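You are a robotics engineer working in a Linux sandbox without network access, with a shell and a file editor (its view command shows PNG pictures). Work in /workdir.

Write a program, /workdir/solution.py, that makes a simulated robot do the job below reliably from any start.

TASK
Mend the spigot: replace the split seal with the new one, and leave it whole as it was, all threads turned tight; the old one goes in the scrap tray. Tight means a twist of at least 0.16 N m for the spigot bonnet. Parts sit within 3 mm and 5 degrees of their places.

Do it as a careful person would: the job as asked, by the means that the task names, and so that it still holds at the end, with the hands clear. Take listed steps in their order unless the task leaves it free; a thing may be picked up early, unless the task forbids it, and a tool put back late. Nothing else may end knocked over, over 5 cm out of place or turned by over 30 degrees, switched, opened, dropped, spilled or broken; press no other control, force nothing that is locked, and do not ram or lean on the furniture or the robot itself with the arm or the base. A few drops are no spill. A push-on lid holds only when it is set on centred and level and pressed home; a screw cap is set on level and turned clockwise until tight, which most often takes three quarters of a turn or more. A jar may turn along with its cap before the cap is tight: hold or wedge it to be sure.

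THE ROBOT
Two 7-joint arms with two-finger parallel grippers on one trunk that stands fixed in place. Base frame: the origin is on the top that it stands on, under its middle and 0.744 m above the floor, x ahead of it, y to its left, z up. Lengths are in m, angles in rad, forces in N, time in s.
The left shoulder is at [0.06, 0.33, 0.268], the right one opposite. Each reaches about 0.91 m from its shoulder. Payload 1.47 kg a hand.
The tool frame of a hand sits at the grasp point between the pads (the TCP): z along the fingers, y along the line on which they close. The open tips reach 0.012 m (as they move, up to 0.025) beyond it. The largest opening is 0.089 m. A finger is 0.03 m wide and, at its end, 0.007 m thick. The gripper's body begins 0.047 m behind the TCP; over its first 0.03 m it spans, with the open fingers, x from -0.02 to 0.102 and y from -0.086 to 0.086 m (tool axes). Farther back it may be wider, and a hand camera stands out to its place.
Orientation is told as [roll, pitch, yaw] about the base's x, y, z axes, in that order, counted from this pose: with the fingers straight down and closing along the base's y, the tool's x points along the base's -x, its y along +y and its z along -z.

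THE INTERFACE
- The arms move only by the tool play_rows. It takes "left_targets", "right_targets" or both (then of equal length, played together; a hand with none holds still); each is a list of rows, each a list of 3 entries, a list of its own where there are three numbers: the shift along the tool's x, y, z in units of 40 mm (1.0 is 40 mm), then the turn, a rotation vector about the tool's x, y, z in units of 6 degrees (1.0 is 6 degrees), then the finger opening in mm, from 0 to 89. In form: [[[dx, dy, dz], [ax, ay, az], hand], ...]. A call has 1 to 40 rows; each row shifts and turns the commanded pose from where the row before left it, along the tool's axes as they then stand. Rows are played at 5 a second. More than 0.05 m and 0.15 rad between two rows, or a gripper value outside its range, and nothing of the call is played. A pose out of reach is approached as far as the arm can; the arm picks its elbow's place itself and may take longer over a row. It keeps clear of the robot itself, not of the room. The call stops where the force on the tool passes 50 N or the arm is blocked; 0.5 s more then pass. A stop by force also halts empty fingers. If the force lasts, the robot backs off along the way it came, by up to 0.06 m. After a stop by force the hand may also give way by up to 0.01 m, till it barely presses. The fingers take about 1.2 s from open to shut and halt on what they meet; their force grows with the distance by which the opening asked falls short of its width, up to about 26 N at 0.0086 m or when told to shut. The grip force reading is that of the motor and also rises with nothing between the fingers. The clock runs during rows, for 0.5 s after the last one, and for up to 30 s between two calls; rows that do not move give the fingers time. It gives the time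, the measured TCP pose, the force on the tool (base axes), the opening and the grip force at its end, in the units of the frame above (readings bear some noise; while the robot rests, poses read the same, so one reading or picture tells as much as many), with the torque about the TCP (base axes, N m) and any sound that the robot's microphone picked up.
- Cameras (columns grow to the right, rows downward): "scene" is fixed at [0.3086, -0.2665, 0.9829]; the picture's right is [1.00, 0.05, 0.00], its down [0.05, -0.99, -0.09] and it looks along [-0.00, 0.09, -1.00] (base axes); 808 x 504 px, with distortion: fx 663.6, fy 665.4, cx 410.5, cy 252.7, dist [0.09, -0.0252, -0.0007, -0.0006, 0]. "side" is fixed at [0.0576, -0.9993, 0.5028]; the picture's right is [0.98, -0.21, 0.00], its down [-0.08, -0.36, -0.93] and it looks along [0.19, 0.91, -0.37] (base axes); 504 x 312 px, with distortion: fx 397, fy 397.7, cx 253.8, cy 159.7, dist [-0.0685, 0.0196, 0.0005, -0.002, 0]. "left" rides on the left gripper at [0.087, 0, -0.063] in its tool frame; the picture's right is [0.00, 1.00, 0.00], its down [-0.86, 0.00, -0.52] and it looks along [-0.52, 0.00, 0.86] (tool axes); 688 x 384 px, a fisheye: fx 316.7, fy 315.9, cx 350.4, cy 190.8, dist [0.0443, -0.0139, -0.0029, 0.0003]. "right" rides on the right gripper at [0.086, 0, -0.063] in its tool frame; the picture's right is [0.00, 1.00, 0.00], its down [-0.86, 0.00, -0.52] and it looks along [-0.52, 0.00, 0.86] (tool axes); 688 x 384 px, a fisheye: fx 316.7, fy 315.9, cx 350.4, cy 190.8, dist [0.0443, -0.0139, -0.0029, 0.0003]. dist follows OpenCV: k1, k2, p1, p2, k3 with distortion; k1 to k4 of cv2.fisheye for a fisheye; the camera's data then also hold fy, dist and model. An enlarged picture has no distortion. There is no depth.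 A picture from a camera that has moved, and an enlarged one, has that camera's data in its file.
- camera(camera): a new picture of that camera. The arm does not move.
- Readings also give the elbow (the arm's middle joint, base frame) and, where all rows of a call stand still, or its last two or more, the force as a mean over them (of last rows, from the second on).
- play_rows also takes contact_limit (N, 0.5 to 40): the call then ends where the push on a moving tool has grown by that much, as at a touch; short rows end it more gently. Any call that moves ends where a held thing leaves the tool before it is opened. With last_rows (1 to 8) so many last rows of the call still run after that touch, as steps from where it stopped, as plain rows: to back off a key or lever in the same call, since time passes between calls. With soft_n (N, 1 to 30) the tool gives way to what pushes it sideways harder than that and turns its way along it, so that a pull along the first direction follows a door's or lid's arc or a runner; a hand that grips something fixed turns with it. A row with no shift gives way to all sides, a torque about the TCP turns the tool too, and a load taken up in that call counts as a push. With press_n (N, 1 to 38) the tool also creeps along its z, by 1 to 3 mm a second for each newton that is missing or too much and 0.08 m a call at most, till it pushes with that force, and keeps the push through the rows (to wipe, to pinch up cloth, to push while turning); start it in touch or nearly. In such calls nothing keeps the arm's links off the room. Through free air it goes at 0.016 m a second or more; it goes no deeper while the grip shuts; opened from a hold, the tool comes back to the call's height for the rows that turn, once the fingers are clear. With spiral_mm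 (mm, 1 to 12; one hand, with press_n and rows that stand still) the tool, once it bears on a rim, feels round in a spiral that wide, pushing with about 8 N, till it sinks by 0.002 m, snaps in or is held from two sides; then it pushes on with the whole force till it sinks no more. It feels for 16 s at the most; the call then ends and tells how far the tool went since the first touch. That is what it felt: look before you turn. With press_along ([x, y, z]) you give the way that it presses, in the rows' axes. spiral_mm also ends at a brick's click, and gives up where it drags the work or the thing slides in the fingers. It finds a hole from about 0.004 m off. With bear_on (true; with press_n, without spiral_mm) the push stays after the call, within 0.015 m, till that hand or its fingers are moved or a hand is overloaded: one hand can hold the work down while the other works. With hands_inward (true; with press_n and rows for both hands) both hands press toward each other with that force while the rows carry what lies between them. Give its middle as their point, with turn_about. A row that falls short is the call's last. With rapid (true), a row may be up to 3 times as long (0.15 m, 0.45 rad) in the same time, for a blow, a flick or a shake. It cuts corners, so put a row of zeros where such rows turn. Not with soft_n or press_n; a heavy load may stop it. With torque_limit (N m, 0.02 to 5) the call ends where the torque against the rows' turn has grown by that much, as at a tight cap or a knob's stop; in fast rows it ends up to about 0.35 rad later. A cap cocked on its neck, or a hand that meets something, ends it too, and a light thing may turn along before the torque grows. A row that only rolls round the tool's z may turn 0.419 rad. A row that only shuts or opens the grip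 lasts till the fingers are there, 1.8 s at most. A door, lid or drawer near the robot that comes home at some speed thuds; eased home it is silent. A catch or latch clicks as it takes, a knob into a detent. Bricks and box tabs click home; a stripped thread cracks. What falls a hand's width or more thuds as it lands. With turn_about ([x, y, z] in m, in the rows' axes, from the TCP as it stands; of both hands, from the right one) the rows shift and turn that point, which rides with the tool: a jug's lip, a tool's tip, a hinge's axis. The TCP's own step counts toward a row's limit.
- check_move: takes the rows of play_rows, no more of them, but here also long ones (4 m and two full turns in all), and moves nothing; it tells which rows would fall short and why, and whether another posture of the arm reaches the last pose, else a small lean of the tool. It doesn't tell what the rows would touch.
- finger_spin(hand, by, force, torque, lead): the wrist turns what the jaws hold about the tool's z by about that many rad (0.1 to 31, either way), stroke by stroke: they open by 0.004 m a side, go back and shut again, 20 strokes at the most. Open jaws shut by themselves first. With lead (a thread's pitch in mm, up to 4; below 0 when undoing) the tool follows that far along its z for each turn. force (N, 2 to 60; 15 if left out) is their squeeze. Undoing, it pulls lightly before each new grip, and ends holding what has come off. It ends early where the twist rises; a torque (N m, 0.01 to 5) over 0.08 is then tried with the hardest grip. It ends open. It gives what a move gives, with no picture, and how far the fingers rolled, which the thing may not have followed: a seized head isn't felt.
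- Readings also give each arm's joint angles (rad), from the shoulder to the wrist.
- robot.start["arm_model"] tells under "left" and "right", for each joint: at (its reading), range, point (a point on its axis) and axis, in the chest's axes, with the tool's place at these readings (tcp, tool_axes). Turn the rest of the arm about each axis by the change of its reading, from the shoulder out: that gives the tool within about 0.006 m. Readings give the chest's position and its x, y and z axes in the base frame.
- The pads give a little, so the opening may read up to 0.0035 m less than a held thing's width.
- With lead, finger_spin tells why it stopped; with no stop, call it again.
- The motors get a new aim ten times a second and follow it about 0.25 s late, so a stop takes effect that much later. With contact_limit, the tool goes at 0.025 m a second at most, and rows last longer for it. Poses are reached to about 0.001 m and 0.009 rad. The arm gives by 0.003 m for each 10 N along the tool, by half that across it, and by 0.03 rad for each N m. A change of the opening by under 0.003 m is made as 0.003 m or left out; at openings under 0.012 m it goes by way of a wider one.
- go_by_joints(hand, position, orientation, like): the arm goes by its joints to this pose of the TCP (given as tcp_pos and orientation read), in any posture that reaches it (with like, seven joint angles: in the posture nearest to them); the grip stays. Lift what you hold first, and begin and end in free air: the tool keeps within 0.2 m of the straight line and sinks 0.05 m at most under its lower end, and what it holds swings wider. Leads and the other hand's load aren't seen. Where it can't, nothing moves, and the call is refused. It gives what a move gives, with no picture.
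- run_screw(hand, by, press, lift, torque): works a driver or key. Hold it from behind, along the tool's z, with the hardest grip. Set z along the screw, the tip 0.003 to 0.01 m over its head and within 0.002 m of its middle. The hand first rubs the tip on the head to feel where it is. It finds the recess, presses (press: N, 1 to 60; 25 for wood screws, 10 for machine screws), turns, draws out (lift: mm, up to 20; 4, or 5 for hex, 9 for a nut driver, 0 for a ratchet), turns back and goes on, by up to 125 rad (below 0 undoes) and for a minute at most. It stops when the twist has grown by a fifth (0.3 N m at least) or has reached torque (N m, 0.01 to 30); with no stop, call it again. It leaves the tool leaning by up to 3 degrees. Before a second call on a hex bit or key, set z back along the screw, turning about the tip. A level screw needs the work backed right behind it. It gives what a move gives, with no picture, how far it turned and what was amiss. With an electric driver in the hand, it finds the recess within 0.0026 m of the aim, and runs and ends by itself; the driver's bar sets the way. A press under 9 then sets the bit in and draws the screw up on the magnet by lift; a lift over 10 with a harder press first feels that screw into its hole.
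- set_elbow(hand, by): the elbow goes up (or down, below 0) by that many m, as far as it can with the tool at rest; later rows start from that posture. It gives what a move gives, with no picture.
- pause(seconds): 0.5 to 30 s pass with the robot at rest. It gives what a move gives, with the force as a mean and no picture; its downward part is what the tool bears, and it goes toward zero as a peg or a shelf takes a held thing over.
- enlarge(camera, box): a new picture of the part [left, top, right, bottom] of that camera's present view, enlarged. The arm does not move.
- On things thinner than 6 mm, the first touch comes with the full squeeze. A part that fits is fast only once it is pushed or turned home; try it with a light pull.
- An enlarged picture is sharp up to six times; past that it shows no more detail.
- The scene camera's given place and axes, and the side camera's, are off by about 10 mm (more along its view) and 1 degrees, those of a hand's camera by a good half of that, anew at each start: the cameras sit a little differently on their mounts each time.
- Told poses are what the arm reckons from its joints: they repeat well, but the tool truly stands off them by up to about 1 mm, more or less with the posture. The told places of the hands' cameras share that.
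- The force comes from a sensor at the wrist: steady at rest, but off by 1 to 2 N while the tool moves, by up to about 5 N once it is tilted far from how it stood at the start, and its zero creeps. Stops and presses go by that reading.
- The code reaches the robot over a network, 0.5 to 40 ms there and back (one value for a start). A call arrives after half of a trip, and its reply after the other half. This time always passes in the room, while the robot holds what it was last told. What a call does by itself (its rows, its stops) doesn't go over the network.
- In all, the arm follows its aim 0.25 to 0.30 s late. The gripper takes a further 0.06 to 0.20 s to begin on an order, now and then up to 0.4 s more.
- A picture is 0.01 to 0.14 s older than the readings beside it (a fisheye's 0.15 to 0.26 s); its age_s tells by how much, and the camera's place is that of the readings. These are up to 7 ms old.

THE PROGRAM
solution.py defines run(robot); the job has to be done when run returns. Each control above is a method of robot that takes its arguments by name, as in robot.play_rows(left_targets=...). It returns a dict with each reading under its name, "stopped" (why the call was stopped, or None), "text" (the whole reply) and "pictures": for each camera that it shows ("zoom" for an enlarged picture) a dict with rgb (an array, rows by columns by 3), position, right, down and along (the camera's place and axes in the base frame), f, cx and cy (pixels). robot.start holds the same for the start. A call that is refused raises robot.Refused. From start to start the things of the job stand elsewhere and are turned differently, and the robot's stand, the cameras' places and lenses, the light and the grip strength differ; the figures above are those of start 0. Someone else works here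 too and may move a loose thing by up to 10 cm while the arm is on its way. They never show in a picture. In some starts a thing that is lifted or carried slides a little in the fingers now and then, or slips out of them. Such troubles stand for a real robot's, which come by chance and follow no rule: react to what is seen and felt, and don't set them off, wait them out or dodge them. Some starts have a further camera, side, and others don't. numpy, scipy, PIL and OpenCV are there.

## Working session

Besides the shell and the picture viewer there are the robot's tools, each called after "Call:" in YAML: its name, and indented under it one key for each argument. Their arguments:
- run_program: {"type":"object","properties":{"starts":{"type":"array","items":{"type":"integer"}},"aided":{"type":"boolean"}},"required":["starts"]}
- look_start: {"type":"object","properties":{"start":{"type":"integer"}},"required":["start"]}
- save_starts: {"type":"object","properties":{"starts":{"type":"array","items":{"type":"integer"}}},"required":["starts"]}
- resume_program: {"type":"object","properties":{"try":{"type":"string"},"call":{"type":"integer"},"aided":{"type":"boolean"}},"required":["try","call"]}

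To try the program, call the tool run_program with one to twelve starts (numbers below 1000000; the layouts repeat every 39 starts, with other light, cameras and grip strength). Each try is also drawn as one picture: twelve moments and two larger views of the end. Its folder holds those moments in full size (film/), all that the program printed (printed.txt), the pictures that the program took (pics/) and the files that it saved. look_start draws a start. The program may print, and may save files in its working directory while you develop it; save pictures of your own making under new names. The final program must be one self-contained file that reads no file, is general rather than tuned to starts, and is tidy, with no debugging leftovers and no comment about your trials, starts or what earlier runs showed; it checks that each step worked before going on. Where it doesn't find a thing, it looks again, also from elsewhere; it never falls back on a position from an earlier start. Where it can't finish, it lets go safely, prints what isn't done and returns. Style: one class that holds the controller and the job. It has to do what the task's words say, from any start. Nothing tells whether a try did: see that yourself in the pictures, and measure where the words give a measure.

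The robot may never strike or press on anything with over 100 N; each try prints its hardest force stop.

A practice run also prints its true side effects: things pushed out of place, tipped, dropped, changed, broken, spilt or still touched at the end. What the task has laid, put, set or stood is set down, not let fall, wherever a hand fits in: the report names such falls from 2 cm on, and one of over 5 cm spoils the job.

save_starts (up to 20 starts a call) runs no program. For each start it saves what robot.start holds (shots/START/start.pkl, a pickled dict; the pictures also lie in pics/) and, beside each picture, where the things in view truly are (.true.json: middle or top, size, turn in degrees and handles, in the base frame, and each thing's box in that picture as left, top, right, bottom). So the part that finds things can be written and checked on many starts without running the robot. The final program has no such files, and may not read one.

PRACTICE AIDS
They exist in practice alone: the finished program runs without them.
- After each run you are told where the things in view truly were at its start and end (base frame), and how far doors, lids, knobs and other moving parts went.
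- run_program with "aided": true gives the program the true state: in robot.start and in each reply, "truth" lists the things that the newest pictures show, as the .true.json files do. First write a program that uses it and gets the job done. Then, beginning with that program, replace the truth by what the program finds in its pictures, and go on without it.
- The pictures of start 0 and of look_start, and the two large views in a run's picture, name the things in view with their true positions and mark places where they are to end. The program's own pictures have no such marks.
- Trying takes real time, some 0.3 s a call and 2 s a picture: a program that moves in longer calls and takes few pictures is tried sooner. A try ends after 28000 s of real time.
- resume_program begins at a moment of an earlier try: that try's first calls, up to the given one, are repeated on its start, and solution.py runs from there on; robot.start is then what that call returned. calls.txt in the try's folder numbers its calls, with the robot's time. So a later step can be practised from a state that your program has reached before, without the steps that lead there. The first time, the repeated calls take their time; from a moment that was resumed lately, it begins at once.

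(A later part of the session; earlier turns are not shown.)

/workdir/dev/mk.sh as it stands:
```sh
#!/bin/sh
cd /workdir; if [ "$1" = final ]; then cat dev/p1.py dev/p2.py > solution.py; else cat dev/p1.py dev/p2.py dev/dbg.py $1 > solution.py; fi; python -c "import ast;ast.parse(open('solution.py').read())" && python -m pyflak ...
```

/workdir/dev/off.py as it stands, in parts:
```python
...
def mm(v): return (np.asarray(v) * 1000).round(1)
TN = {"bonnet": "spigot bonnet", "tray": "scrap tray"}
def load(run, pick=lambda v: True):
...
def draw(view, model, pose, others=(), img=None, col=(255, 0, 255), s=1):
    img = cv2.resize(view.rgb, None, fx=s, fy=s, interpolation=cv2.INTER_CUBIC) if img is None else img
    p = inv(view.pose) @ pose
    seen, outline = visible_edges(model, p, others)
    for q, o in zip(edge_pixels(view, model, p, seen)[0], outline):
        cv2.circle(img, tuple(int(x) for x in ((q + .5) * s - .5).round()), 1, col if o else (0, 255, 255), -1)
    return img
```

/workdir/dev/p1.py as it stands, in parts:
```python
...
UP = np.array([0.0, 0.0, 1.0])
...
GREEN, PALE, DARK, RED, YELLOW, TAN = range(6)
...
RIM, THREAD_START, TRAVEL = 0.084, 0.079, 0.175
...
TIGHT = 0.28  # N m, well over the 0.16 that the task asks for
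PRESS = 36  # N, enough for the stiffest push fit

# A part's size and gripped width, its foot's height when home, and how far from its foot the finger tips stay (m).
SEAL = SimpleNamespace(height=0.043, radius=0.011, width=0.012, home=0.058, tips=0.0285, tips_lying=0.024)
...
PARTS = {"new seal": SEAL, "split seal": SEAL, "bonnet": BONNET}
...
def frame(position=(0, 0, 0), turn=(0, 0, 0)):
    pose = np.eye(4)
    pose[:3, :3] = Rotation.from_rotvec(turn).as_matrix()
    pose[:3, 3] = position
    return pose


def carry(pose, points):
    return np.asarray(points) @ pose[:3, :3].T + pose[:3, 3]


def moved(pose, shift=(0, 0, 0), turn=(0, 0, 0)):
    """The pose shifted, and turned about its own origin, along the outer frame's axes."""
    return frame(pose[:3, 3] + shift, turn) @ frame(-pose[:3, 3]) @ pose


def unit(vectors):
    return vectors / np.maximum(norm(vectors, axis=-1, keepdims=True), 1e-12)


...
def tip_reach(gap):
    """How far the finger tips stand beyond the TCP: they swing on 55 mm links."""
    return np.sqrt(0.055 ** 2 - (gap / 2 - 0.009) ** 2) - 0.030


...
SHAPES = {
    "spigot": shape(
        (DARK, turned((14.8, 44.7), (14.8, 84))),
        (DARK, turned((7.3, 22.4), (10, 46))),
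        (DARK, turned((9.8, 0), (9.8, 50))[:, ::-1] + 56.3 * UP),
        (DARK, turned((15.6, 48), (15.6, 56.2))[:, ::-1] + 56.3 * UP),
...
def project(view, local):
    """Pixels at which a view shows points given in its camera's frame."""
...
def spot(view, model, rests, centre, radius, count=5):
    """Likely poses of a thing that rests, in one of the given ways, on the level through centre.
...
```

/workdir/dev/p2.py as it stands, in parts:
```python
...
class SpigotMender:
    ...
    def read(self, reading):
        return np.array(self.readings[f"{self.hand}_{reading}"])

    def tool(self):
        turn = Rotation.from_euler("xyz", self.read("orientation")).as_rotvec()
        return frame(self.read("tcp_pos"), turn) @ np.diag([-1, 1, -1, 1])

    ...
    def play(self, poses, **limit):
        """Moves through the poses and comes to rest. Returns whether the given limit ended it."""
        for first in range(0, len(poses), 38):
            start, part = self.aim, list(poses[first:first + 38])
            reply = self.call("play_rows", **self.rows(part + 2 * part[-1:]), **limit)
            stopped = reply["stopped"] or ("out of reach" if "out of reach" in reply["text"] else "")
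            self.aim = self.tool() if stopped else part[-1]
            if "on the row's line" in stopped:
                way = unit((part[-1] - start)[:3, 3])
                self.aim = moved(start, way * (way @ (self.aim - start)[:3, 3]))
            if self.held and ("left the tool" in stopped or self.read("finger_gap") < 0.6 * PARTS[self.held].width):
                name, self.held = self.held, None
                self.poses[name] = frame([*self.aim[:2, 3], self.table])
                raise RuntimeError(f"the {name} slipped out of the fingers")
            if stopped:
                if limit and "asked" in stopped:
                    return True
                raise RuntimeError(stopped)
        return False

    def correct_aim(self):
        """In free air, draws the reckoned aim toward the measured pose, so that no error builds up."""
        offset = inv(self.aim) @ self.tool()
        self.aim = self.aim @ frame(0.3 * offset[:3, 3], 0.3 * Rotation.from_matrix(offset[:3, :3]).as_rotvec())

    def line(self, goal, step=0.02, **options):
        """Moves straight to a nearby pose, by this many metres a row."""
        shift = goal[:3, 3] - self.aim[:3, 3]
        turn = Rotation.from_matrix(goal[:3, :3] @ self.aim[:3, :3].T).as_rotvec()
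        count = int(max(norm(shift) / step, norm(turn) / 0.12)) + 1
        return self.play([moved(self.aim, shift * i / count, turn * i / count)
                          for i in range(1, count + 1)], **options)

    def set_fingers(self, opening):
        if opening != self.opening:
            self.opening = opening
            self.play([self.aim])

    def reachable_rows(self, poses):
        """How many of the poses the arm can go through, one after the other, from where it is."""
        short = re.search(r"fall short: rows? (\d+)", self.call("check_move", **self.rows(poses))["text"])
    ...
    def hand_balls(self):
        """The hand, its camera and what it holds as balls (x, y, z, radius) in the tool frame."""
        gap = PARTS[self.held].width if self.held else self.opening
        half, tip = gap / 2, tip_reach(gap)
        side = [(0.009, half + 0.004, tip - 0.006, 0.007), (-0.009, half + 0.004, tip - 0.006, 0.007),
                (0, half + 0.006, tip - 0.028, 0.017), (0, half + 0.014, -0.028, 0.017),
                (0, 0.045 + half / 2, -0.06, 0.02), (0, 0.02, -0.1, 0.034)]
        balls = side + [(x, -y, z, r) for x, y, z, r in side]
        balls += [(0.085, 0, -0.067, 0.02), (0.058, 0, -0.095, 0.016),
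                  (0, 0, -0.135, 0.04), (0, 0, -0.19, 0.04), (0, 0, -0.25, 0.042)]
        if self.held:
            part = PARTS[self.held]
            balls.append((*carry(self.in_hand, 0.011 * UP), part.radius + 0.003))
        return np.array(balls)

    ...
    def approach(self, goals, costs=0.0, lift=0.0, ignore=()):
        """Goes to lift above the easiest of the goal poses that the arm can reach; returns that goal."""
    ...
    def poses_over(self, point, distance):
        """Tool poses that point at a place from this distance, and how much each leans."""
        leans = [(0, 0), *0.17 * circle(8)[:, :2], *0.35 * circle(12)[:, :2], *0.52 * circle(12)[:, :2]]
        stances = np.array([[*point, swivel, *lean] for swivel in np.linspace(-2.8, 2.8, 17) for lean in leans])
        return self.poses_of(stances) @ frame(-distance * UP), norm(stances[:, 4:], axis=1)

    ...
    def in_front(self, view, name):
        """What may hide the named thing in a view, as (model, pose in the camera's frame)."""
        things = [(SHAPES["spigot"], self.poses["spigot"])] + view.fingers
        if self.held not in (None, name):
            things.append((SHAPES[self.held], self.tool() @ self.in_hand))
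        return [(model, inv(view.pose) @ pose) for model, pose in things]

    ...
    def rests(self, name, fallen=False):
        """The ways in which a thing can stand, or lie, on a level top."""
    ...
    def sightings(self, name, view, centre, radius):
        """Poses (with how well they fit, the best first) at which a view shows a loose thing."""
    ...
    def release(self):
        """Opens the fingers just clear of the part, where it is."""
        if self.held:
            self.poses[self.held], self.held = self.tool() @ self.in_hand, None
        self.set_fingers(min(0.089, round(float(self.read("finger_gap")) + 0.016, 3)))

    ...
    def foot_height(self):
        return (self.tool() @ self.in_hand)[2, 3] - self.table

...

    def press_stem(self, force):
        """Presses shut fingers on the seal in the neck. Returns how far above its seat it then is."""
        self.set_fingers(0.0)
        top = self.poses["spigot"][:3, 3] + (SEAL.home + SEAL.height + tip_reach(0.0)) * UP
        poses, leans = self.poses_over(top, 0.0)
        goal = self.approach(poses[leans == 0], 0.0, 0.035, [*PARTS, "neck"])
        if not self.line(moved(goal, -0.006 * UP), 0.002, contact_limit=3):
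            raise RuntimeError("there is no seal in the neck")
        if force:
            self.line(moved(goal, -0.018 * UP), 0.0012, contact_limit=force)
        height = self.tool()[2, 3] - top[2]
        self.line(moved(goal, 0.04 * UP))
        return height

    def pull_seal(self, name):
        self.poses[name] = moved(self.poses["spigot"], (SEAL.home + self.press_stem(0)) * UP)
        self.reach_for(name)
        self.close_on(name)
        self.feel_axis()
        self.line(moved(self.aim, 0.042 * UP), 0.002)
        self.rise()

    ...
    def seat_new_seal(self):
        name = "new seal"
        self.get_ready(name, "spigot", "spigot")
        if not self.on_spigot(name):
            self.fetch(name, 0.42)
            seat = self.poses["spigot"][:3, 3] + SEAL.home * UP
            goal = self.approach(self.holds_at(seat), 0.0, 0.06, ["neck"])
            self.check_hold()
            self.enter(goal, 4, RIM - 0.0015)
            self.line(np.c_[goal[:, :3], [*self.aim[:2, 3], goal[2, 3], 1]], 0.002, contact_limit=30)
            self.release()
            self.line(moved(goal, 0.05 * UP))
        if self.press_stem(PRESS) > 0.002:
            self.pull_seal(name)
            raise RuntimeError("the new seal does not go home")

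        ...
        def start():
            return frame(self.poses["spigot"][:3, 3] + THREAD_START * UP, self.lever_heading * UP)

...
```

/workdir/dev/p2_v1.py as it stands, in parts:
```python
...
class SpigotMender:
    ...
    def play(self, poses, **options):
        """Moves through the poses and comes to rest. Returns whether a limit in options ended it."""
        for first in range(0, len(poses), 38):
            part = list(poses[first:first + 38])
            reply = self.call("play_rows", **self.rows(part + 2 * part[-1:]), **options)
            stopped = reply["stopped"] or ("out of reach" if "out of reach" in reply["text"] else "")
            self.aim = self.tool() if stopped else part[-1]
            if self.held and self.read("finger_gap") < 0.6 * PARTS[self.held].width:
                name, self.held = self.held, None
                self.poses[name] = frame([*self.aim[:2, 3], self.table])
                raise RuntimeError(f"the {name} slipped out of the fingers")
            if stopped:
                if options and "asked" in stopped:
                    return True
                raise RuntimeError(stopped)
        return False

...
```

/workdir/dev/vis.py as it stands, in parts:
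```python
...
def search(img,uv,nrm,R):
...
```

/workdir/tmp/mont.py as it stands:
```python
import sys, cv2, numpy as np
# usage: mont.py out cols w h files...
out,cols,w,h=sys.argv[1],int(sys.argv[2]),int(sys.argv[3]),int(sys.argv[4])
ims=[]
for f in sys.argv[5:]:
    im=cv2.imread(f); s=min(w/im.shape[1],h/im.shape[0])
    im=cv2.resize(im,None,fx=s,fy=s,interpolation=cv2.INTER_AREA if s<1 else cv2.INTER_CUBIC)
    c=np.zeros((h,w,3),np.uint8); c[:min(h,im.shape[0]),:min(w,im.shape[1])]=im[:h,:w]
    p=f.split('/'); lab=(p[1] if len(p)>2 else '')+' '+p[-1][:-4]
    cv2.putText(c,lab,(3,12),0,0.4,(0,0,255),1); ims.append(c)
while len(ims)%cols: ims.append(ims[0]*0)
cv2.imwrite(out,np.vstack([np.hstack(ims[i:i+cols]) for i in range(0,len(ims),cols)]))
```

View /workdir/tmp/m.png

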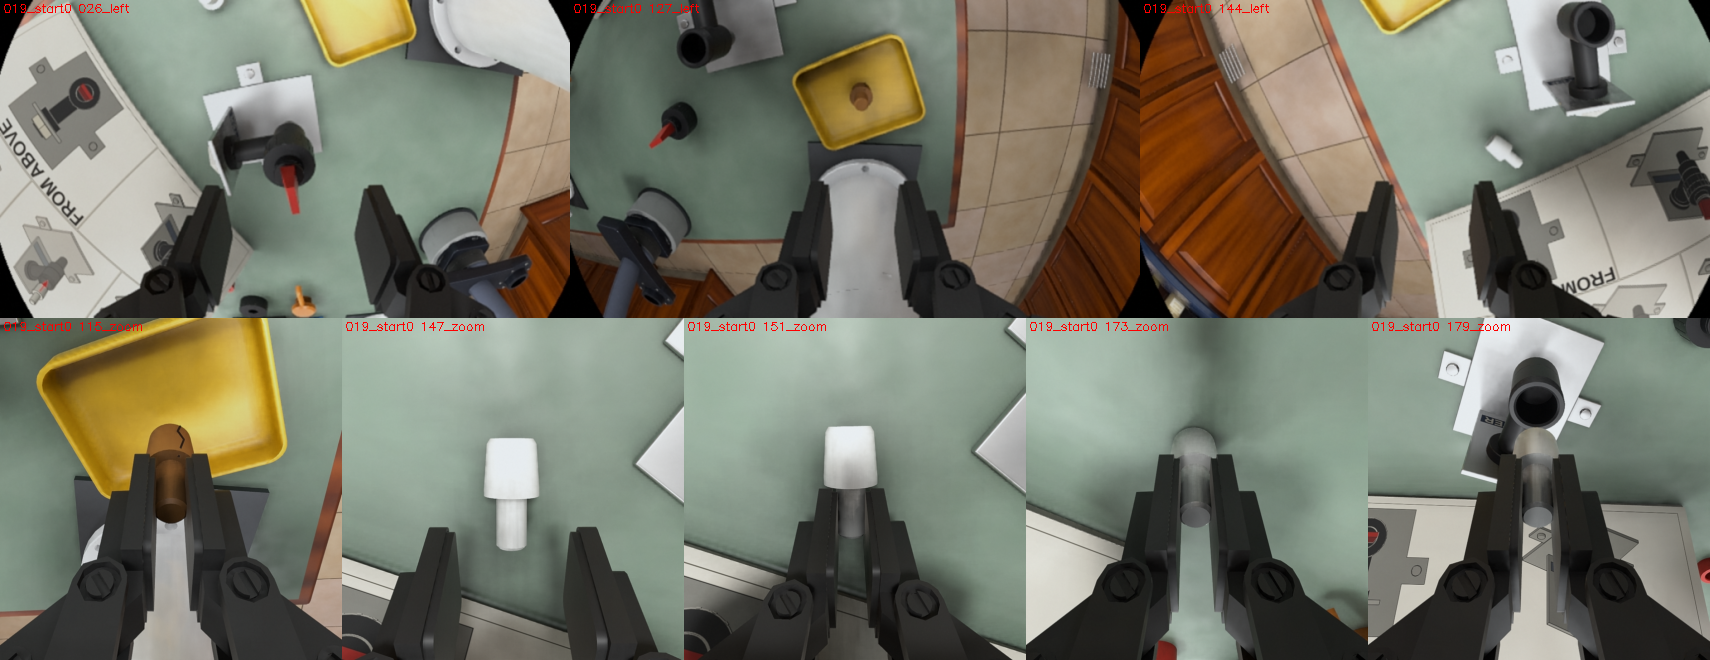

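```bash
cd /workdir && cat > dev/ed.py <<'EOF'
import re
class Ed:
    def __init__(self, f): self.f = f; self.s = open(f).read()
    def sub(self, old, new, count=1):
        assert old in self.s, old
        self.s = self.s.replace(old, new, count); return self
    def method(self, name, new):
        m = re.search(r"    def %s\(.*?(?=\n    def |\n    # ---|\n\ndef run)" % name, self.s, re.S)
        assert m, name
        self.s = self.s[:m.start()] + (new.strip("\n") + "\n" + self.s[m.end():] if new else self.s[m.end() + 1:]); return self
    def function(self, name, new):
        m = re.search(r"^def %s\(.*?(?=\n\n\n|\n\Z)" % name, self.s, re.S | re.M)
        assert m, name
        self.s = self.s[:m.start()] + new.strip("\n") + self.s[m.end():]; return self
    def save(self): open(self.f, 'w').write(self.s)
EOF
python - <<'EOF'
import sys; sys.path.insert(0,'dev')
from ed import Ed
e = Ed('dev/p2.py')
e.sub('''            start, part = self.aim, list(poses[first:first + 38])
''','''            part = list(poses[first:first + 38])
''')
e.sub('''            self.aim = self.tool() if stopped else part[-1]
            if "on the row's line" in stopped:
                way = unit((part[-1] - start)[:3, 3])
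                self.aim = moved(start, way * (way @ (self.aim - start)[:3, 3]))
''','''            self.aim = moved(self.tool(), -GIVE * self.read("ft_force")) if stopped else part[-1]
''')
e.method("correct_aim", '''
    def correct_aim(self):
        """In free air, draws the reckoned aim toward the measured pose, so that no error builds up."""
        offset = inv(self.aim) @ self.tool()
        shift = offset[:3, 3] - 0.7 * np.clip(offset[:3, 3], -0.0006, 0.0006)
        self.aim = self.aim @ frame(shift, 0.4 * Rotation.from_matrix(offset[:3, :3]).as_rotvec())

    def push(self, height, most):
        """Pushes or pulls straight toward a height, till the tool is there or the force is reached.

        The loaded arm also bends sideways, which would jam a fit, so the aim gives way to side loads.
        """
        zero, way = self.read("ft_force"), np.sign(height - self.tool()[2, 3])
        for _ in range(25):
            force, left = self.read("ft_force") - zero, way * (height - self.tool()[2, 3])
            if left < 0.0005 or abs(force[2]) > most:
                return
            step = min(0.005, left + 0.001, (most + 3 - abs(force[2])) * 2 * GIVE)
            self.line(moved(self.aim, GIVE * force * [1, 1, 0] + way * step * UP), 0.003)
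''')
e.method("press_stem", '''
    def press_stem(self, force):
        """Presses shut fingers on the seal in the neck. Returns how far above its seat it then is."""
        self.set_fingers(0.0)
        top = self.poses["spigot"][:3, 3] + (SEAL.home + SEAL.height + tip_reach(0.0)) * UP
        poses, leans = self.poses_over(top, 0.0)
        goal = self.approach(poses[leans == 0], 0.0, 0.035, [*PARTS, "neck"])
        if not self.line(moved(goal, -0.006 * UP), 0.002, contact_limit=3):
            raise RuntimeError("there is no seal in the neck")
        if force:
            self.push(top[2] - 0.004, force)
        height = self.tool()[2, 3] - top[2]
        self.line(self.tool())
        self.line(moved(goal, 0.04 * UP))
        return height
''')
e.sub('''        self.line(moved(self.aim, 0.042 * UP), 0.002)
''','''        self.push(self.aim[2, 3] + RIM - self.foot_height(), PRESS + 4)
        if self.foot_height() < RIM - 0.003:
            raise RuntimeError(f"the {name} does not come out")
''')
e.sub('''            self.line(np.c_[goal[:, :3], [*self.aim[:2, 3], goal[2, 3], 1]], 0.002, contact_limit=30)
            self.release()
''','''            self.push(goal[2, 3] + 0.002, PRESS)
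            self.release()
''')
e.sub('''        if self.held:
            self.poses[self.held], self.held = self.tool() @ self.in_hand, None
''','''        if abs(self.aim - self.tool())[2, 3] > 0.003:
            self.line(self.tool())  # unbends the arm, so that it does not spring
        if self.held:
            self.poses[self.held], self.held = self.tool() @ self.in_hand, None
''')
e.save()
e = Ed('dev/p1.py')
e.sub("PRESS = 36  # N, enough for the stiffest push fit\n", "PRESS = 37  # N, enough for the stiffest push fit\nGIVE = 0.00015  # m for each N across the tool\n").save()
EOF
dev/mk.sh; grep -E "#(3[0-9]|4[0-9]|5[0-8]|6[0-9]) t=" runs/019_start0/log.txt | cut -c1-150; python tmp/mont.py tmp/m.png 2 688 384 runs/019_start0/pics/{130,134}_left.png
```

```text
1331 solution.py
   #30 t=34.2 n=9  xy=[ 259.8 -196.2] h=173.6 sw=1.34 ln=0.00 F=[-0.5, 0.0, 0.2] Tz=0.0 gap=55.9 gf=0.1 
   #31 t=38.1 n=17 {'contact_limit': 6} xy=[ 259.7 -196.1] h=100.7 sw=1.34 ln=0.00 F=[-0.1, -0.3, 0.6] Tz=0.01 gap=55.9 gf=0.0 
   #34 t=39.3 n=3  xy=[ 259.7 -196.2] h=100.9 sw=1.34 ln=0.00 F=[-0.1, -0.3, 0.6] Tz=0.01 gap=55.9 gf=0.1 
   #35 t=42.5 n=13  xy=[ 259.6 -195.5] h=100.8 sw=-2.41 ln=0.01 F=[-0.5, -0.4, 0.5] Tz=0.0 gap=55.9 gf=0.0 
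   #36 t=44.2 n=3  xy=[ 259.6 -195.7] h=100.9 sw=-2.41 ln=0.00 F=[-0.2, -0.4, 0.6] Tz=-0.01 gap=39.6 gf=25.2 
   #37 t=48.0 n=16  xy=[ 259.8 -195.4] h=102.2 sw=2.39 ln=0.00 F=[-0.8, -0.2, 0.5] Tz=0.03 gap=39.6 gf=25.2 
   #38 t=49.5 n=10 {'contact_limit': 7} xy=[ 259.8 -195.4] h=102.2 sw=2.39 ln=0.00 F=[-0.7, -0.3, -0.2] Tz=0.03 gap=39.6 gf=25.4 STOP5 
   #39 t=51.3 n=3  xy=[ 259.8 -195.4] h=102.1 sw=2.39 ln=0.00 F=[-0.6, -0.2, 0.2] Tz=0.0 gap=55.9 gf=0.0 
   #40 t=52.4 n=3  xy=[ 259.8 -195.4] h=102.1 sw=2.39 ln=0.00 F=[-0.6, -0.2, 0.2] Tz=0.0 gap=55.9 gf=0.0 
   #41 t=56.2 n=16  xy=[ 260.2 -195.7] h=102.3 sw=-2.41 ln=0.00 F=[-0.4, -0.3, 0.4] Tz=0.01 gap=55.9 gf=0.2 
   #42 t=57.7 n=3  xy=[ 260.1 -195.6] h=102.3 sw=-2.41 ln=0.01 F=[-0.5, -0.4, 0.5] Tz=-0.02 gap=39.3 gf=25.8 
   #43 t=61.5 n=16  xy=[ 259.4 -195.8] h=104.1 sw=2.39 ln=0.01 F=[-2.1, -0.3, 0.1] Tz=0.02 gap=39.3 gf=24.9 
   #44 t=63.0 n=11 {'contact_limit': 7} xy=[ 259.4 -195.7] h=104.1 sw=2.39 ln=0.01 F=[-1.5, -0.1, -0.3] Tz=0.02 gap=39.3 gf=25.4 STOP5 
   #45 t=64.6 n=3  xy=[ 259.4 -195.8] h=104.0 sw=2.39 ln=0.01 F=[-0.7, -0.3, 0.2] Tz=0.0 gap=55.3 gf=0.1 
   #46 t=65.7 n=3  xy=[ 259.4 -195.7] h=104.0 sw=2.39 ln=0.01 F=[-0.8, -0.4, 0.1] Tz=0.0 gap=55.3 gf=0.0 
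   #47 t=69.5 n=16  xy=[ 260.2 -195.3] h=104.1 sw=-2.41 ln=0.00 F=[-0.4, 0.0, -0.4] Tz=0.0 gap=55.3 gf=0.0 
   #48 t=71.3 n=3  xy=[ 260.  -195.7] h=104.3 sw=-2.41 ln=0.00 F=[-1.1, -1.9, -0.2] Tz=0.01 gap=38.8 gf=25.7 
   #49 t=75.0 n=16  xy=[ 259.7 -195.8] h=106.0 sw=2.39 ln=0.00 F=[-0.7, -0.5, 0.4] Tz=0.04 gap=38.8 gf=26.1 
   #50 t=76.6 n=10 {'contact_limit': 7} xy=[ 259.7 -195.7] h=106.0 sw=2.39 ln=0.00 F=[-0.8, -0.1, -0.5] Tz=0.04 gap=38.8 gf=26.1 STOP5 
   #51 t=78.2 n=3  xy=[ 259.7 -195.7] h=105.9 sw=2.39 ln=0.00 F=[-0.4, -0.2, -0.1] Tz=0.01 gap=55.3 gf=0.0 
   #52 t=79.3 n=3  xy=[ 259.7 -195.7] h=105.9 sw=2.39 ln=0.00 F=[-0.5, -0.2, 0.0] Tz=0.01 gap=55.3 gf=0.0 
   #53 t=83.1 n=16  xy=[ 260.  -195.2] h=105.9 sw=-2.41 ln=0.00 F=[-0.1, -0.1, 0.1] Tz=0.02 gap=55.3 gf=0.0 
   #54 t=84.7 n=3  xy=[ 259.8 -195.6] h=106.0 sw=-2.41 ln=0.00 F=[-2.8, 0.2, 0.6] Tz=0.04 gap=39.6 gf=25.3 
   #55 t=88.4 n=16  xy=[ 260.3 -195.4] h=107.3 sw=2.39 ln=0.00 F=[-0.4, -0.3, -0.1] Tz=0.01 gap=39.6 gf=25.3 
   #56 t=91.2 n=11 {'contact_limit': 7} xy=[ 260.1 -194.9] h=115.5 sw=2.39 ln=0.00 F=[0.0, -0.1, -0.2] Tz=0.0 gap=39.6 gf=26.0 
   #58 t=93.0 n=6  xy=[ 259.6 -195.5] h=175.0 sw=2.39 ln=0.00 F=[-0.3, 0.0, 0.0] Tz=0.0 gap=39.6 gf=25.1 
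   #61 t=94.9 n=6  xy=[ 170.3 -108.1] h=118.5 sw=2.41 ln=0.00 F=[-0.6, -0.5, 0.0] Tz=0.01 gap=39.6 gf=25.3 
   #63 t=99.0 n=17 {'contact_limit': 6} xy=[ 170.4 -108. ] h=46.1 sw=2.41 ln=0.00 F=[-0.3, 0.1, 0.1] Tz=0.0 gap=39.6 gf=25.4 
   #64 t=102.2 n=21 {'contact_limit': 3} xy=[ 171.1 -108.3] h=28.9 sw=2.41 ln=0.00 F=[-0.1, -0.1, 0.4] Tz=0.0 gap=39.6 gf=25.1 STOP14 
   #65 t=103.8 n=3  xy=[ 171.1 -108.4] h=28.8 sw=2.41 ln=0.00 F=[0.0, 0.1, 0.2] Tz=0.01 gap=55.6 gf=0.1 
   #67 t=106.8 n=12  xy=[ 171.2 -108.5] h=174.6 sw=2.41 ln=0.00 F=[-0.6, 0.3, 0.7] Tz=0.0 gap=55.6 gf=0.1 
   #69 t=108.2 n=4  xy=[ 171.  -108.5] h=199.9 sw=2.41 ln=0.00 F=[-0.2, 0.1, 0.2] Tz=0.01 gap=55.6 gf=0.1 
```

View /workdir/tmp/m.png

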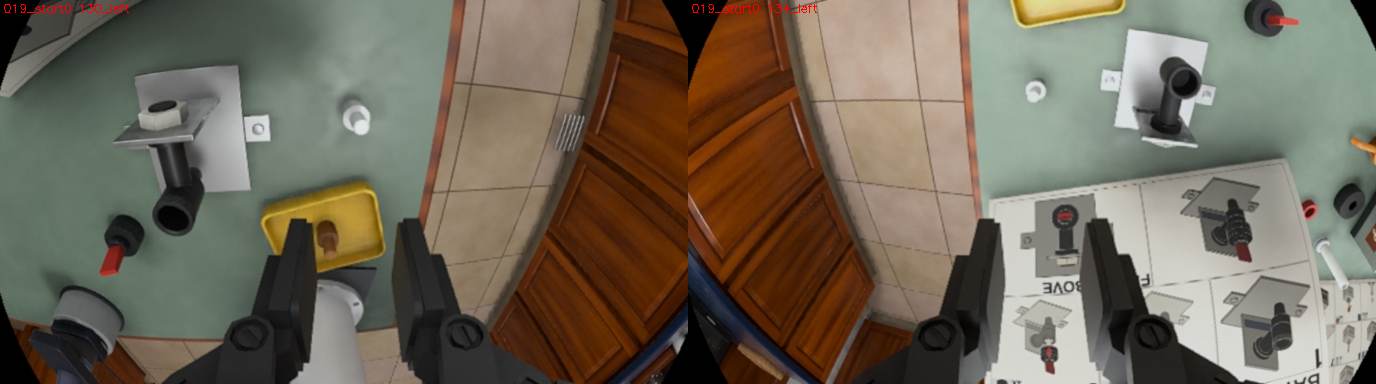

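```bash
cd /workdir && cat > tmp/t3.py <<'EOF'
exec(open('/workdir/dev/off.py').read())
run, n, name = sys.argv[1], int(sys.argv[2]), sys.argv[3]
for m, view, v in load(run, lambda v: v['n']==n):
    t = v['truth'].get(TN.get(name,name)); print(t)
    _, centre, radius = [a for a in v['asks'] if a[0]==name][0]
    g = spot(view, SHAPES[name], m.rests(name), np.r_[centre[:2], m.table], radius, 16)
    print([(round(a,2), mm(p[:2,3])) for a,p in g[:8]])
    f = m.sightings(name, view, centre, radius); print([(round(a,2), mm(p[:3,3])) for a,p in f])
    s = 4 if view.model else 2
    c = project(view, carry(inv(view.pose), t['centre'])).astype(int)*s
    img = draw(view, SHAPES[name], min(f, key=lambda q: norm(q[1][:2,3]-t['centre'][:2]))[1], m.in_front(view,name), s=s)
    cl = cv2.resize((255*view.classes[..., [SHAPES[name].colour, GREEN, DARK]]).astype(np.uint8), None, fx=s, fy=s)
    crop = lambda im: np.pad(im, ((300,300),(300,300),(0,0)))[c[1]+100:c[1]+500, c[0]+100:c[0]+500]
    Image.fromarray(np.hstack([crop(img), crop(cl), cv2.resize(cl, (int(400*view.size[0]/view.size[1]),400))])).save('tmp/m.png')
EOF
python tmp/t3.py runs/019_start0 108 "new seal"
```

```text
{'name': 'new seal', 'centre': [0.325, -0.323, 0.018], 'size': [0.022, 0.022, 0.043], 'yaw': 71.0, 'tilt': 0, 'foot_top_z': [-0.004, 0.039], 'at': 108}
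[(0.26, array([ 340.9, -219.3])), (0.2, array([ 331.9, -164.7])), (0.18, array([ 264.1, -232.5])), (0.18, array([348.1, -28.5])), (0.16, array([ 306.7, -248.1])), (0.16, array([  87.7, -375.3])), (0.12, array([ 262.9, -213.3])), (0.11, array([ 104.5, -372.3]))]
[(0.46, array([ 335.6, -186.7,    9.7])), (0.36, array([ 255.4, -243.6,    9.7])), (0.35, array([ 307.9, -224.7,    9.7])), (0.31, array([ 251.1, -243.9,    9.7])), (0.2, array([348.6, -30.5,  -3.8])), (0.16, array([ 342.4, -220.8,    0.2])), (0.16, array([ 332.6, -167.6,    0.2])), (0.12, array([ 267.9, -231.7,    0.2]))]
```

View /workdir/tmp/m.png

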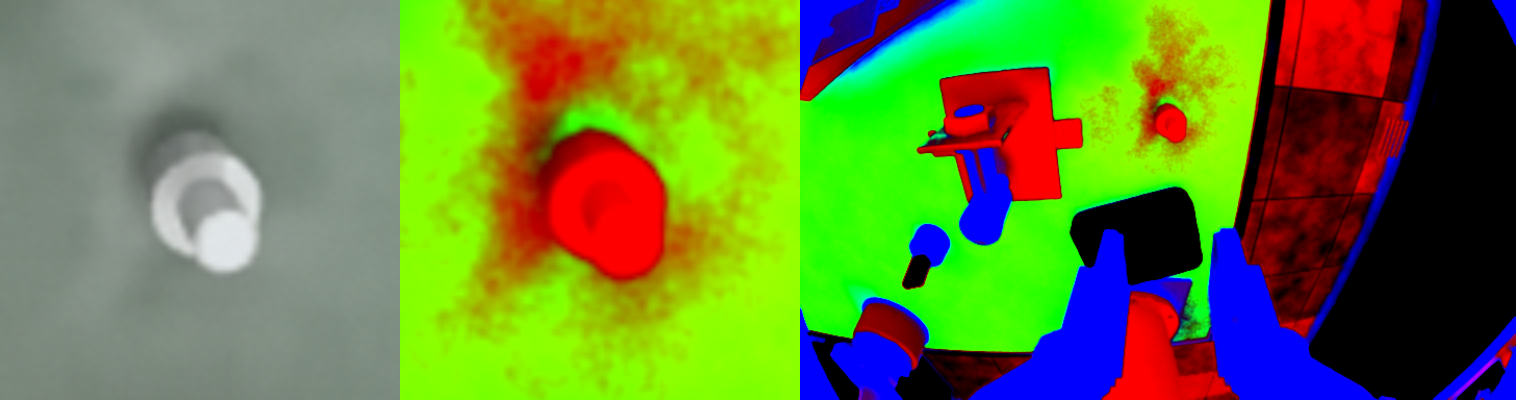

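Call:
run_program:
  starts: [33,8,3,17]
  aided: true

```text
start 33: the program ran to its end; ended at 320 s after 211 calls; force stops 0; side effects: none; picture: runs/020_start33/film.png
truly, at the start (base frame, m): new seal middle [0.545, -0.573, 0.015], turned 87.0 degrees; spigot bonnet middle [0.482, -0.434, 0.097], turned -48.0 degrees; scrap tray top [0.376, -0.281, -0.003], turned 104.0 degrees; pump plunger middle [0.41, 0.006, 0.045], turned -48.0 degrees; collar nut middle [0.339, -0.065, 0.005], turned -48.0 degrees; syrup server middle [0.26, 0.038, 0.043], turned -48.0 degrees; portion ring middle [0.415, -0.104, 0.0], turned -48.0 degrees; pump head middle [0.278, -0.146, 0.008], turned 42.0 degrees; leaflet middle [0.475, 0.231, 0.126], turned -48.0 degrees; valve ball middle [0.18, -0.06, 0.006], turned -48.0 degrees; valve ball middle [0.153, -0.03, 0.006], turned -48.0 degrees; ball rest middle [0.167, -0.045, -0.003], turned -48.0 degrees; pump cylinder middle [0.232, 0.189, 0.044], turned -48.0 degrees; scrap tray middle [0.376, -0.281, 0.004], turned -76.0 degrees; leaflet middle [0.704, -0.231, 0.126], turned -49.0 degrees
truly, at the end (base frame, m): new seal middle [0.482, -0.434, 0.073], turned 101.0 degrees; spigot bonnet middle [0.482, -0.434, 0.097], turned -44.0 degrees; split seal middle [0.377, -0.281, 0.019], turned -27.0 degrees; scrap tray top [0.376, -0.281, -0.003], turned 104.0 degrees; leaflet middle [0.475, 0.231, 0.126], turned -48.0 degrees; scrap tray middle [0.376, -0.281, 0.004], turned -76.0 degrees; leaflet middle [0.704, -0.231, 0.126], turned -49.0 degrees; pump cylinder middle [0.232, 0.189, 0.044], turned -48.0 degrees; pump spring middle [0.175, 0.238, 0.015], turned -48.0 degrees; portion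 ring middle [0.415, -0.104, 0.0], turned -48.0 degrees
The spigot is mended.

start 8: the program ran to its end; ended at 608 s after 419 calls; force stops 0; side effects: none; picture: runs/020_start8/film.png
truly, at the start (base frame, m): new seal middle [0.085, -0.216, 0.019], turned 42.0 degrees; spigot bonnet middle [0.162, -0.242, 0.101], turned -99.0 degrees; scrap tray top [0.117, -0.069, 0.002], turned 64.0 degrees; leaflet middle [0.416, -0.266, 0.13], turned -94.0 degrees; portion ring middle [0.374, 0.018, 0.005], turned -99.0 degrees; pump plunger middle [0.457, 0.091, 0.05], turned -99.0 degrees; collar nut middle [0.357, 0.102, 0.009], turned -99.0 degrees; pump head middle [0.255, 0.098, 0.013], turned -9.0 degrees
truly, at the end (base frame, m): new seal middle [0.162, -0.242, 0.077], turned -34.0 degrees; spigot bonnet middle [0.162, -0.242, 0.101], turned -94.0 degrees; split seal middle [0.117, -0.069, 0.023], turned -75.0 degrees; scrap tray top [0.117, -0.07, 0.002], turned 64.0 degrees; leaflet middle [0.416, -0.266, 0.13], turned -94.0 degrees; scrap tray middle [0.117, -0.07, 0.009], turned -116.0 degrees; portion ring middle [0.374, 0.018, 0.005], turned -99.0 degrees
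Trouble: out of reach
The spigot is mended.

start 3: the program ran to its end; ended at 511 s after 332 calls; force stops 0; side effects: none; picture: runs/020_start3/film.png
truly, at the start (base frame, m): new seal middle [0.18, -0.458, 0.015], turned -168.0 degrees; spigot bonnet middle [0.216, -0.295, 0.096], turned -92.0 degrees; scrap tray top [0.181, -0.127, -0.003], turned 124.0 degrees; portion ring middle [0.395, -0.011, 0.0], turned -92.0 degrees; pump head middle [0.267, 0.054, 0.008], turned -2.0 degrees; collar nut middle [0.368, 0.07, 0.005], turned -92.0 degrees; leaflet middle [0.46, -0.267, 0.126], turned -93.0 degrees; pump plunger middle [0.468, 0.072, 0.045], turned -92.0 degrees; scrap tray middle [0.181, -0.127, 0.004], turned -56.0 degrees; syrup server middle [0.382, 0.2, 0.043], turned -92.0 degrees
truly, at the end (base frame, m): new seal middle [0.216, -0.295, 0.073], turned -85.0 degrees; spigot bonnet middle [0.216, -0.295, 0.096], turned -86.0 degrees; split seal middle [0.181, -0.126, 0.019], turned -82.0 degrees; scrap tray top [0.181, -0.127, -0.003], turned 124.0 degrees; leaflet middle [0.46, -0.267, 0.126], turned -93.0 degrees; scrap tray middle [0.181, -0.127, 0.004], turned -56.0 degrees; portion ring middle [0.395, -0.011, 0.0], turned -92.0 degrees
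The spigot is mended.

start 17: the program ran to its end; ended at 272 s after 194 calls; force stops 0; side effects: none; picture: runs/020_start17/film.png
truly, at the start (base frame, m): new seal middle [0.61, 0.804, 0.019], turned -143.0 degrees; spigot bonnet middle [0.513, 0.854, 0.101], turned 146.0 degrees; scrap tray top [0.448, 0.992, 0.001], turned -48.0 degrees; leaflet middle [0.297, 0.119, 0.13], turned -34.0 degrees; leaflet middle [0.374, 0.599, 0.13], turned 147.0 degrees; leaflet middle [0.684, 0.212, 0.13], turned 146.0 degrees; pump plunger middle [0.691, 0.446, 0.049], turned 146.0 degrees; portion ring middle [0.659, 0.552, 0.004], turned 146.0 degrees
truly, at the end (base frame, m): new seal middle [0.61, 0.804, 0.019], turned -143.0 degrees; spigot bonnet middle [0.363, 0.86, 0.028], turned 49.0 degrees; split seal middle [0.661, 0.7, 0.008], turned 66.0 degrees; scrap tray top [0.448, 0.992, 0.001], turned -48.0 degrees; leaflet middle [0.324, 0.133, 0.13], turned -42.0 degrees; pump head middle [0.782, 0.626, 0.012], turned -124.0 degrees; portion ring middle [0.659, 0.552, 0.004], turned 146.0 degrees; collar nut middle [0.743, 0.532, 0.009], turned 146.0 degrees; pump plunger middle [0.691, 0.446, 0.049], turned 146.0 degrees; leaflet middle [0.374, 0.599, 0.13], turned 147.0 degrees; valve ball middle [0.898, 0.566, 0.01], turned 146.0 degrees; syrup server middle [0.845, 0.451, 0.047], turned 146.0 degrees; ball rest middle [0.915, 0.555, 0.001], turned 146.0 degrees; valve ball middle [0.931, 0.544, 0.01], turned 146.0 degrees; leaflet middle [0.684, 0.212, 0.13], turned 146.0 degrees
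Trouble: the split seal is no longer where it was
Trouble: the arm finds no free way to the place
Trouble: the split seal is no longer where it was
Trouble: the split seal is no longer where it was
Trouble: the split seal is no longer where it was
Trouble: the split seal is no longer where it was
Not done: put the split seal in the scrap tray; seat the new seal; screw the bonnet on tight
```

```bash
cd /workdir; grep -v -E "axis| t=" runs/020_start17/log.txt | cut -c1-190 | head -90; grep -E "#[1-4] t=" runs/020_start17/log.txt | cut -c1-190
```

```text
survey
choose_arm new seal tray spigot spigot spigot
   -> choose_arm 1.0
      fit [0.2 0.2 0.2] 0.36
      fit [-0.7  2.8 -4.2  2.2  4.1 -0.   0.5  2.2 -3.8 62.5 -1.5] 0.72
   SPIGOT [512.9 854.2  -3.8] ERR [-0.1  0.2 -0.8] yaw 90 truetilt 0 mount [-0.7  2.8 -4.2] left False
locate new seal
   #21 sight new seal r=0.3 [0.87, 0.74, 0.37, 0.23] [610.4 804.3  -3.8] tilt 0 ERR [ 0.4  0.3 -1.3] yaw 143 truetilt 0 0.1s
choose_arm new seal tray spigot spigot spigot
   -> choose_arm 0.0
take_off_bonnet
locate bonnet
   #26 sight bonnet r=0.3 [0.38, 0.33, 0.32, 0.31] [528.5 882.5  -3.8] tilt 0 ERR [ 15.5  28.5 -73.8] yaw 7 truetilt 0 1.3s
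   -> shows_on_spigot 1.0
unscrew
swivel_range
   -> swivel_range [-2.3037  2.3463]
   #63 hold bonnet seen-shift [-0.7  0.3 -0. ] turn [-0.   0.   3.1] fit 0.77 TRUE-shift [ 0.4  0.3 -1.2] ERR [ 1.1  0.  -1.2] yaw 90 truetilt 0
put_on_table
set_down
scrap_split_seal
locate tray
   #76 sight tray r=0.3 [0.8, 0.62, 0.55, 0.32] [449.2 992.5  -3.8] tilt 0 ERR [ 1.2  0.5 -0.8] yaw 1 truetilt 0 0.1s
locate split seal
   #79 sight split seal r=0.3 [0.86, 0.8, 0.8, 0.7] [540.3 868.2   5.7] tilt 86 ERR [ 48.4  10.5 -69.9] yaw -156 truetilt 0 0.4s
choose_arm split seal tray
   -> choose_arm 0.0
pick_up split seal
   #83 sight split seal r=0.04 [] {'name': 'split seal', 'centre': [0.513, 0.854, 0.077], 'size': [0.022, 0.022, 0.043], 'yaw': 146.0, 'tilt': 0, 'foot_top_z': [0.055, 0.098], 'at': 83} 0.0s
   -> shows_on_spigot 0.0
!! pick_up the split seal is no longer where it was
!! scrap_split_seal the split seal is no longer where it was
   #84 check left hand would fall short: row 6.. (row 6: the arm is stretched; short by 0.008 m and 0.0 rad; no clear posture reaches the last pose from here; it does with the tool tu
scrap_split_seal
locate tray
   #88 sight tray r=0.3 [0.41, 0.27, 0.18, 0.15] [464.5 990.8  -3.8] tilt 0 ERR [16.5 -1.2 -0.8] yaw -90 truetilt 0 0.2s
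   #91 sight tray r=0.3 [0.94, 0.94, 0.37, 0.36] [447.1 991.1  -3.8] tilt 0 ERR [-0.9 -0.9 -0.8] yaw -0 truetilt 0 0.1s
locate split seal
   #94 sight split seal r=0.3 [0.55, 0.46, 0.44, 0.39] [746.4 643.4   5.7] tilt 86 ERR [ 249.5 -224.9  -69.9] yaw 172 truetilt 0 0.4s
   -> shows_on_spigot 1.0
choose_arm split seal tray
   -> choose_arm 0.0
pull_seal split seal
press_stem 0
   -> press_stem 0.0007
locate tray
   #115 sight tray r=0.3 [0.39, 0.27, 0.17, 0.04] [427.1 974.   -3.8] tilt 0 ERR [-20.9 -18.   -0.8] yaw -1 truetilt 0 0.1s
   #118 sight tray r=0.3 [0.81, 0.65, 0.41, 0.03] [450.1 991.9  -3.8] tilt 0 ERR [ 2.1 -0.1 -0.8] yaw 0 truetilt 0 0.1s
   #119 check left hand would fall short: row 25.. (row 25: the arm is stretched; short by 0.004 m and 0.052 rad; no clear posture reaches the last pose from here; it does with the too
   #120 check left hand would fall short: row 14.. (row 14: the arm is stretched; short by 0.009 m and 0.07 rad; no clear posture reaches the last pose from here; it does with the tool
   #121 check left hand would fall short: row 18.. (row 18: the arm is stretched; short by 0.01 m and 0.244 rad; no clear posture reaches the last pose from here; it does with the tool
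   #122 check left hand would fall short: row 6 (row 6: the arm is stretched; short by 0.031 m and 0.052 rad; no clear posture reaches the last pose from here; it does with the tool tu
   #123 check left hand would fall short: row 20.. (row 20: the arm is stretched; short by 0.005 m and 0.052 rad; no clear posture reaches the last pose from here; it does with the too
   #124 check left hand would fall short: row 32.. (row 32: the arm is stretched; short by 0.004 m and 0.052 rad; no clear posture reaches the last pose from here; it does with the too
   #125 check left hand would fall short: row 9.. (row 9: the arm is stretched; short by 0.017 m and 0.07 rad; no clear posture reaches the last pose from here; it does with the tool t
   #126 check left hand would fall short: row 19.. (row 19: the arm is stretched; short by 0.005 m and 0.122 rad; no clear posture reaches the last pose from here; it does with the too
   #127 check left hand would fall short: row 23.. (row 23: the arm is stretched; short by 0.008 m and 0.105 rad; no clear posture reaches the last pose from here; it does with the too
   #128 check left hand would fall short: row 6.. (row 6: the arm is stretched; short by 0.008 m and 0.017 rad; no clear posture reaches the last pose from here; it does with the tool 
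!! scrap_split_seal the arm finds no free way to the place
put_on_table
set_down
scrap_split_seal
locate tray
   #141 sight tray r=0.3 [0.67, 0.65, 0.36, 0.26] [449.4 991.8  -3.8] tilt 0 ERR [ 1.4 -0.2 -0.8] yaw -1 truetilt 0 0.1s
locate split seal
   #144 sight split seal r=0.3 [0.93, 0.29, 0.14, 0.13] [558.2 694.6  -3.8] tilt 0 ERR [ 0.2 -0.4 -1.3] yaw 6 truetilt 0 0.1s
choose_arm split seal tray
   -> choose_arm 0.0
pick_up split seal
   #148 sight split seal r=0.04 [] {'name': 'split seal', 'centre': [0.661, 0.7, 0.008], 'size': [0.022, 0.022, 0.043], 'yaw': 66.0, 'tilt': 86, 'foot_top_z': [-0.005, 0.021], 'at': 148} 0.0
   -> shows_on_spigot 0.0
!! pick_up the split seal is no longer where it was
!! scrap_split_seal the split seal is no longer where it was
scrap_split_seal
locate tray
   #153 sight tray r=0.3 [0.73, 0.57, 0.46, 0.34] [449.2 991.1  -3.8] tilt 0 ERR [ 1.2 -0.9 -0.8] yaw -0 truetilt 0 0.2s
locate split seal
   #156 sight split seal r=0.3 [0.9, 0.46, 0.46, 0.42] [639.9 695.3   5.7] tilt 86 ERR [-0.2 -0.1 -0.9] yaw -54 truetilt 86 0.4s
choose_arm split seal tray
   -> choose_arm 0.0
pick_up split seal
   #159 sight split seal r=0.04 [0.42, 0.24, 0.23, 0.2] [635.  694.2   5.7] tilt 86 ERR [-5.1 -0.9 -0.9] yaw -53 truetilt 86 0.2s
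   -> shows_on_spigot 0.0
!! pick_up the split seal is no longer where it was
!! scrap_split_seal the split seal is no longer where it was
scrap_split_seal
locate tray
   #164 sight tray r=0.3 [0.36, 0.29, 0.08, 0.03] [ 470.7 1012.6   -3.8] tilt 0 ERR [22.7 20.6 -0.8] yaw 1 truetilt 0 0.1s
   #167 sight tray r=0.3 [0.87, 0.79, 0.47, 0.37] [448.  991.2  -3.8] tilt 0 ERR [ 0.  -0.8 -0.8] yaw -0 truetilt 0 0.1s
locate split seal
   #1 t=3.2 n=3  xy=[367.3 495.8] h=324.7 sw=2.65 ln=0.00 F=[0.0, 0.0, -0.3] Tz=0.0 gap=55.9 gf=0.0 
   #3 t=6.5 n=13  xy=[480.6 829. ] h=287.2 sw=2.41 ln=0.17 F=[0.0, 0.0, 0.1] Tz=-0.01 gap=55.9 gf=0.1 
```

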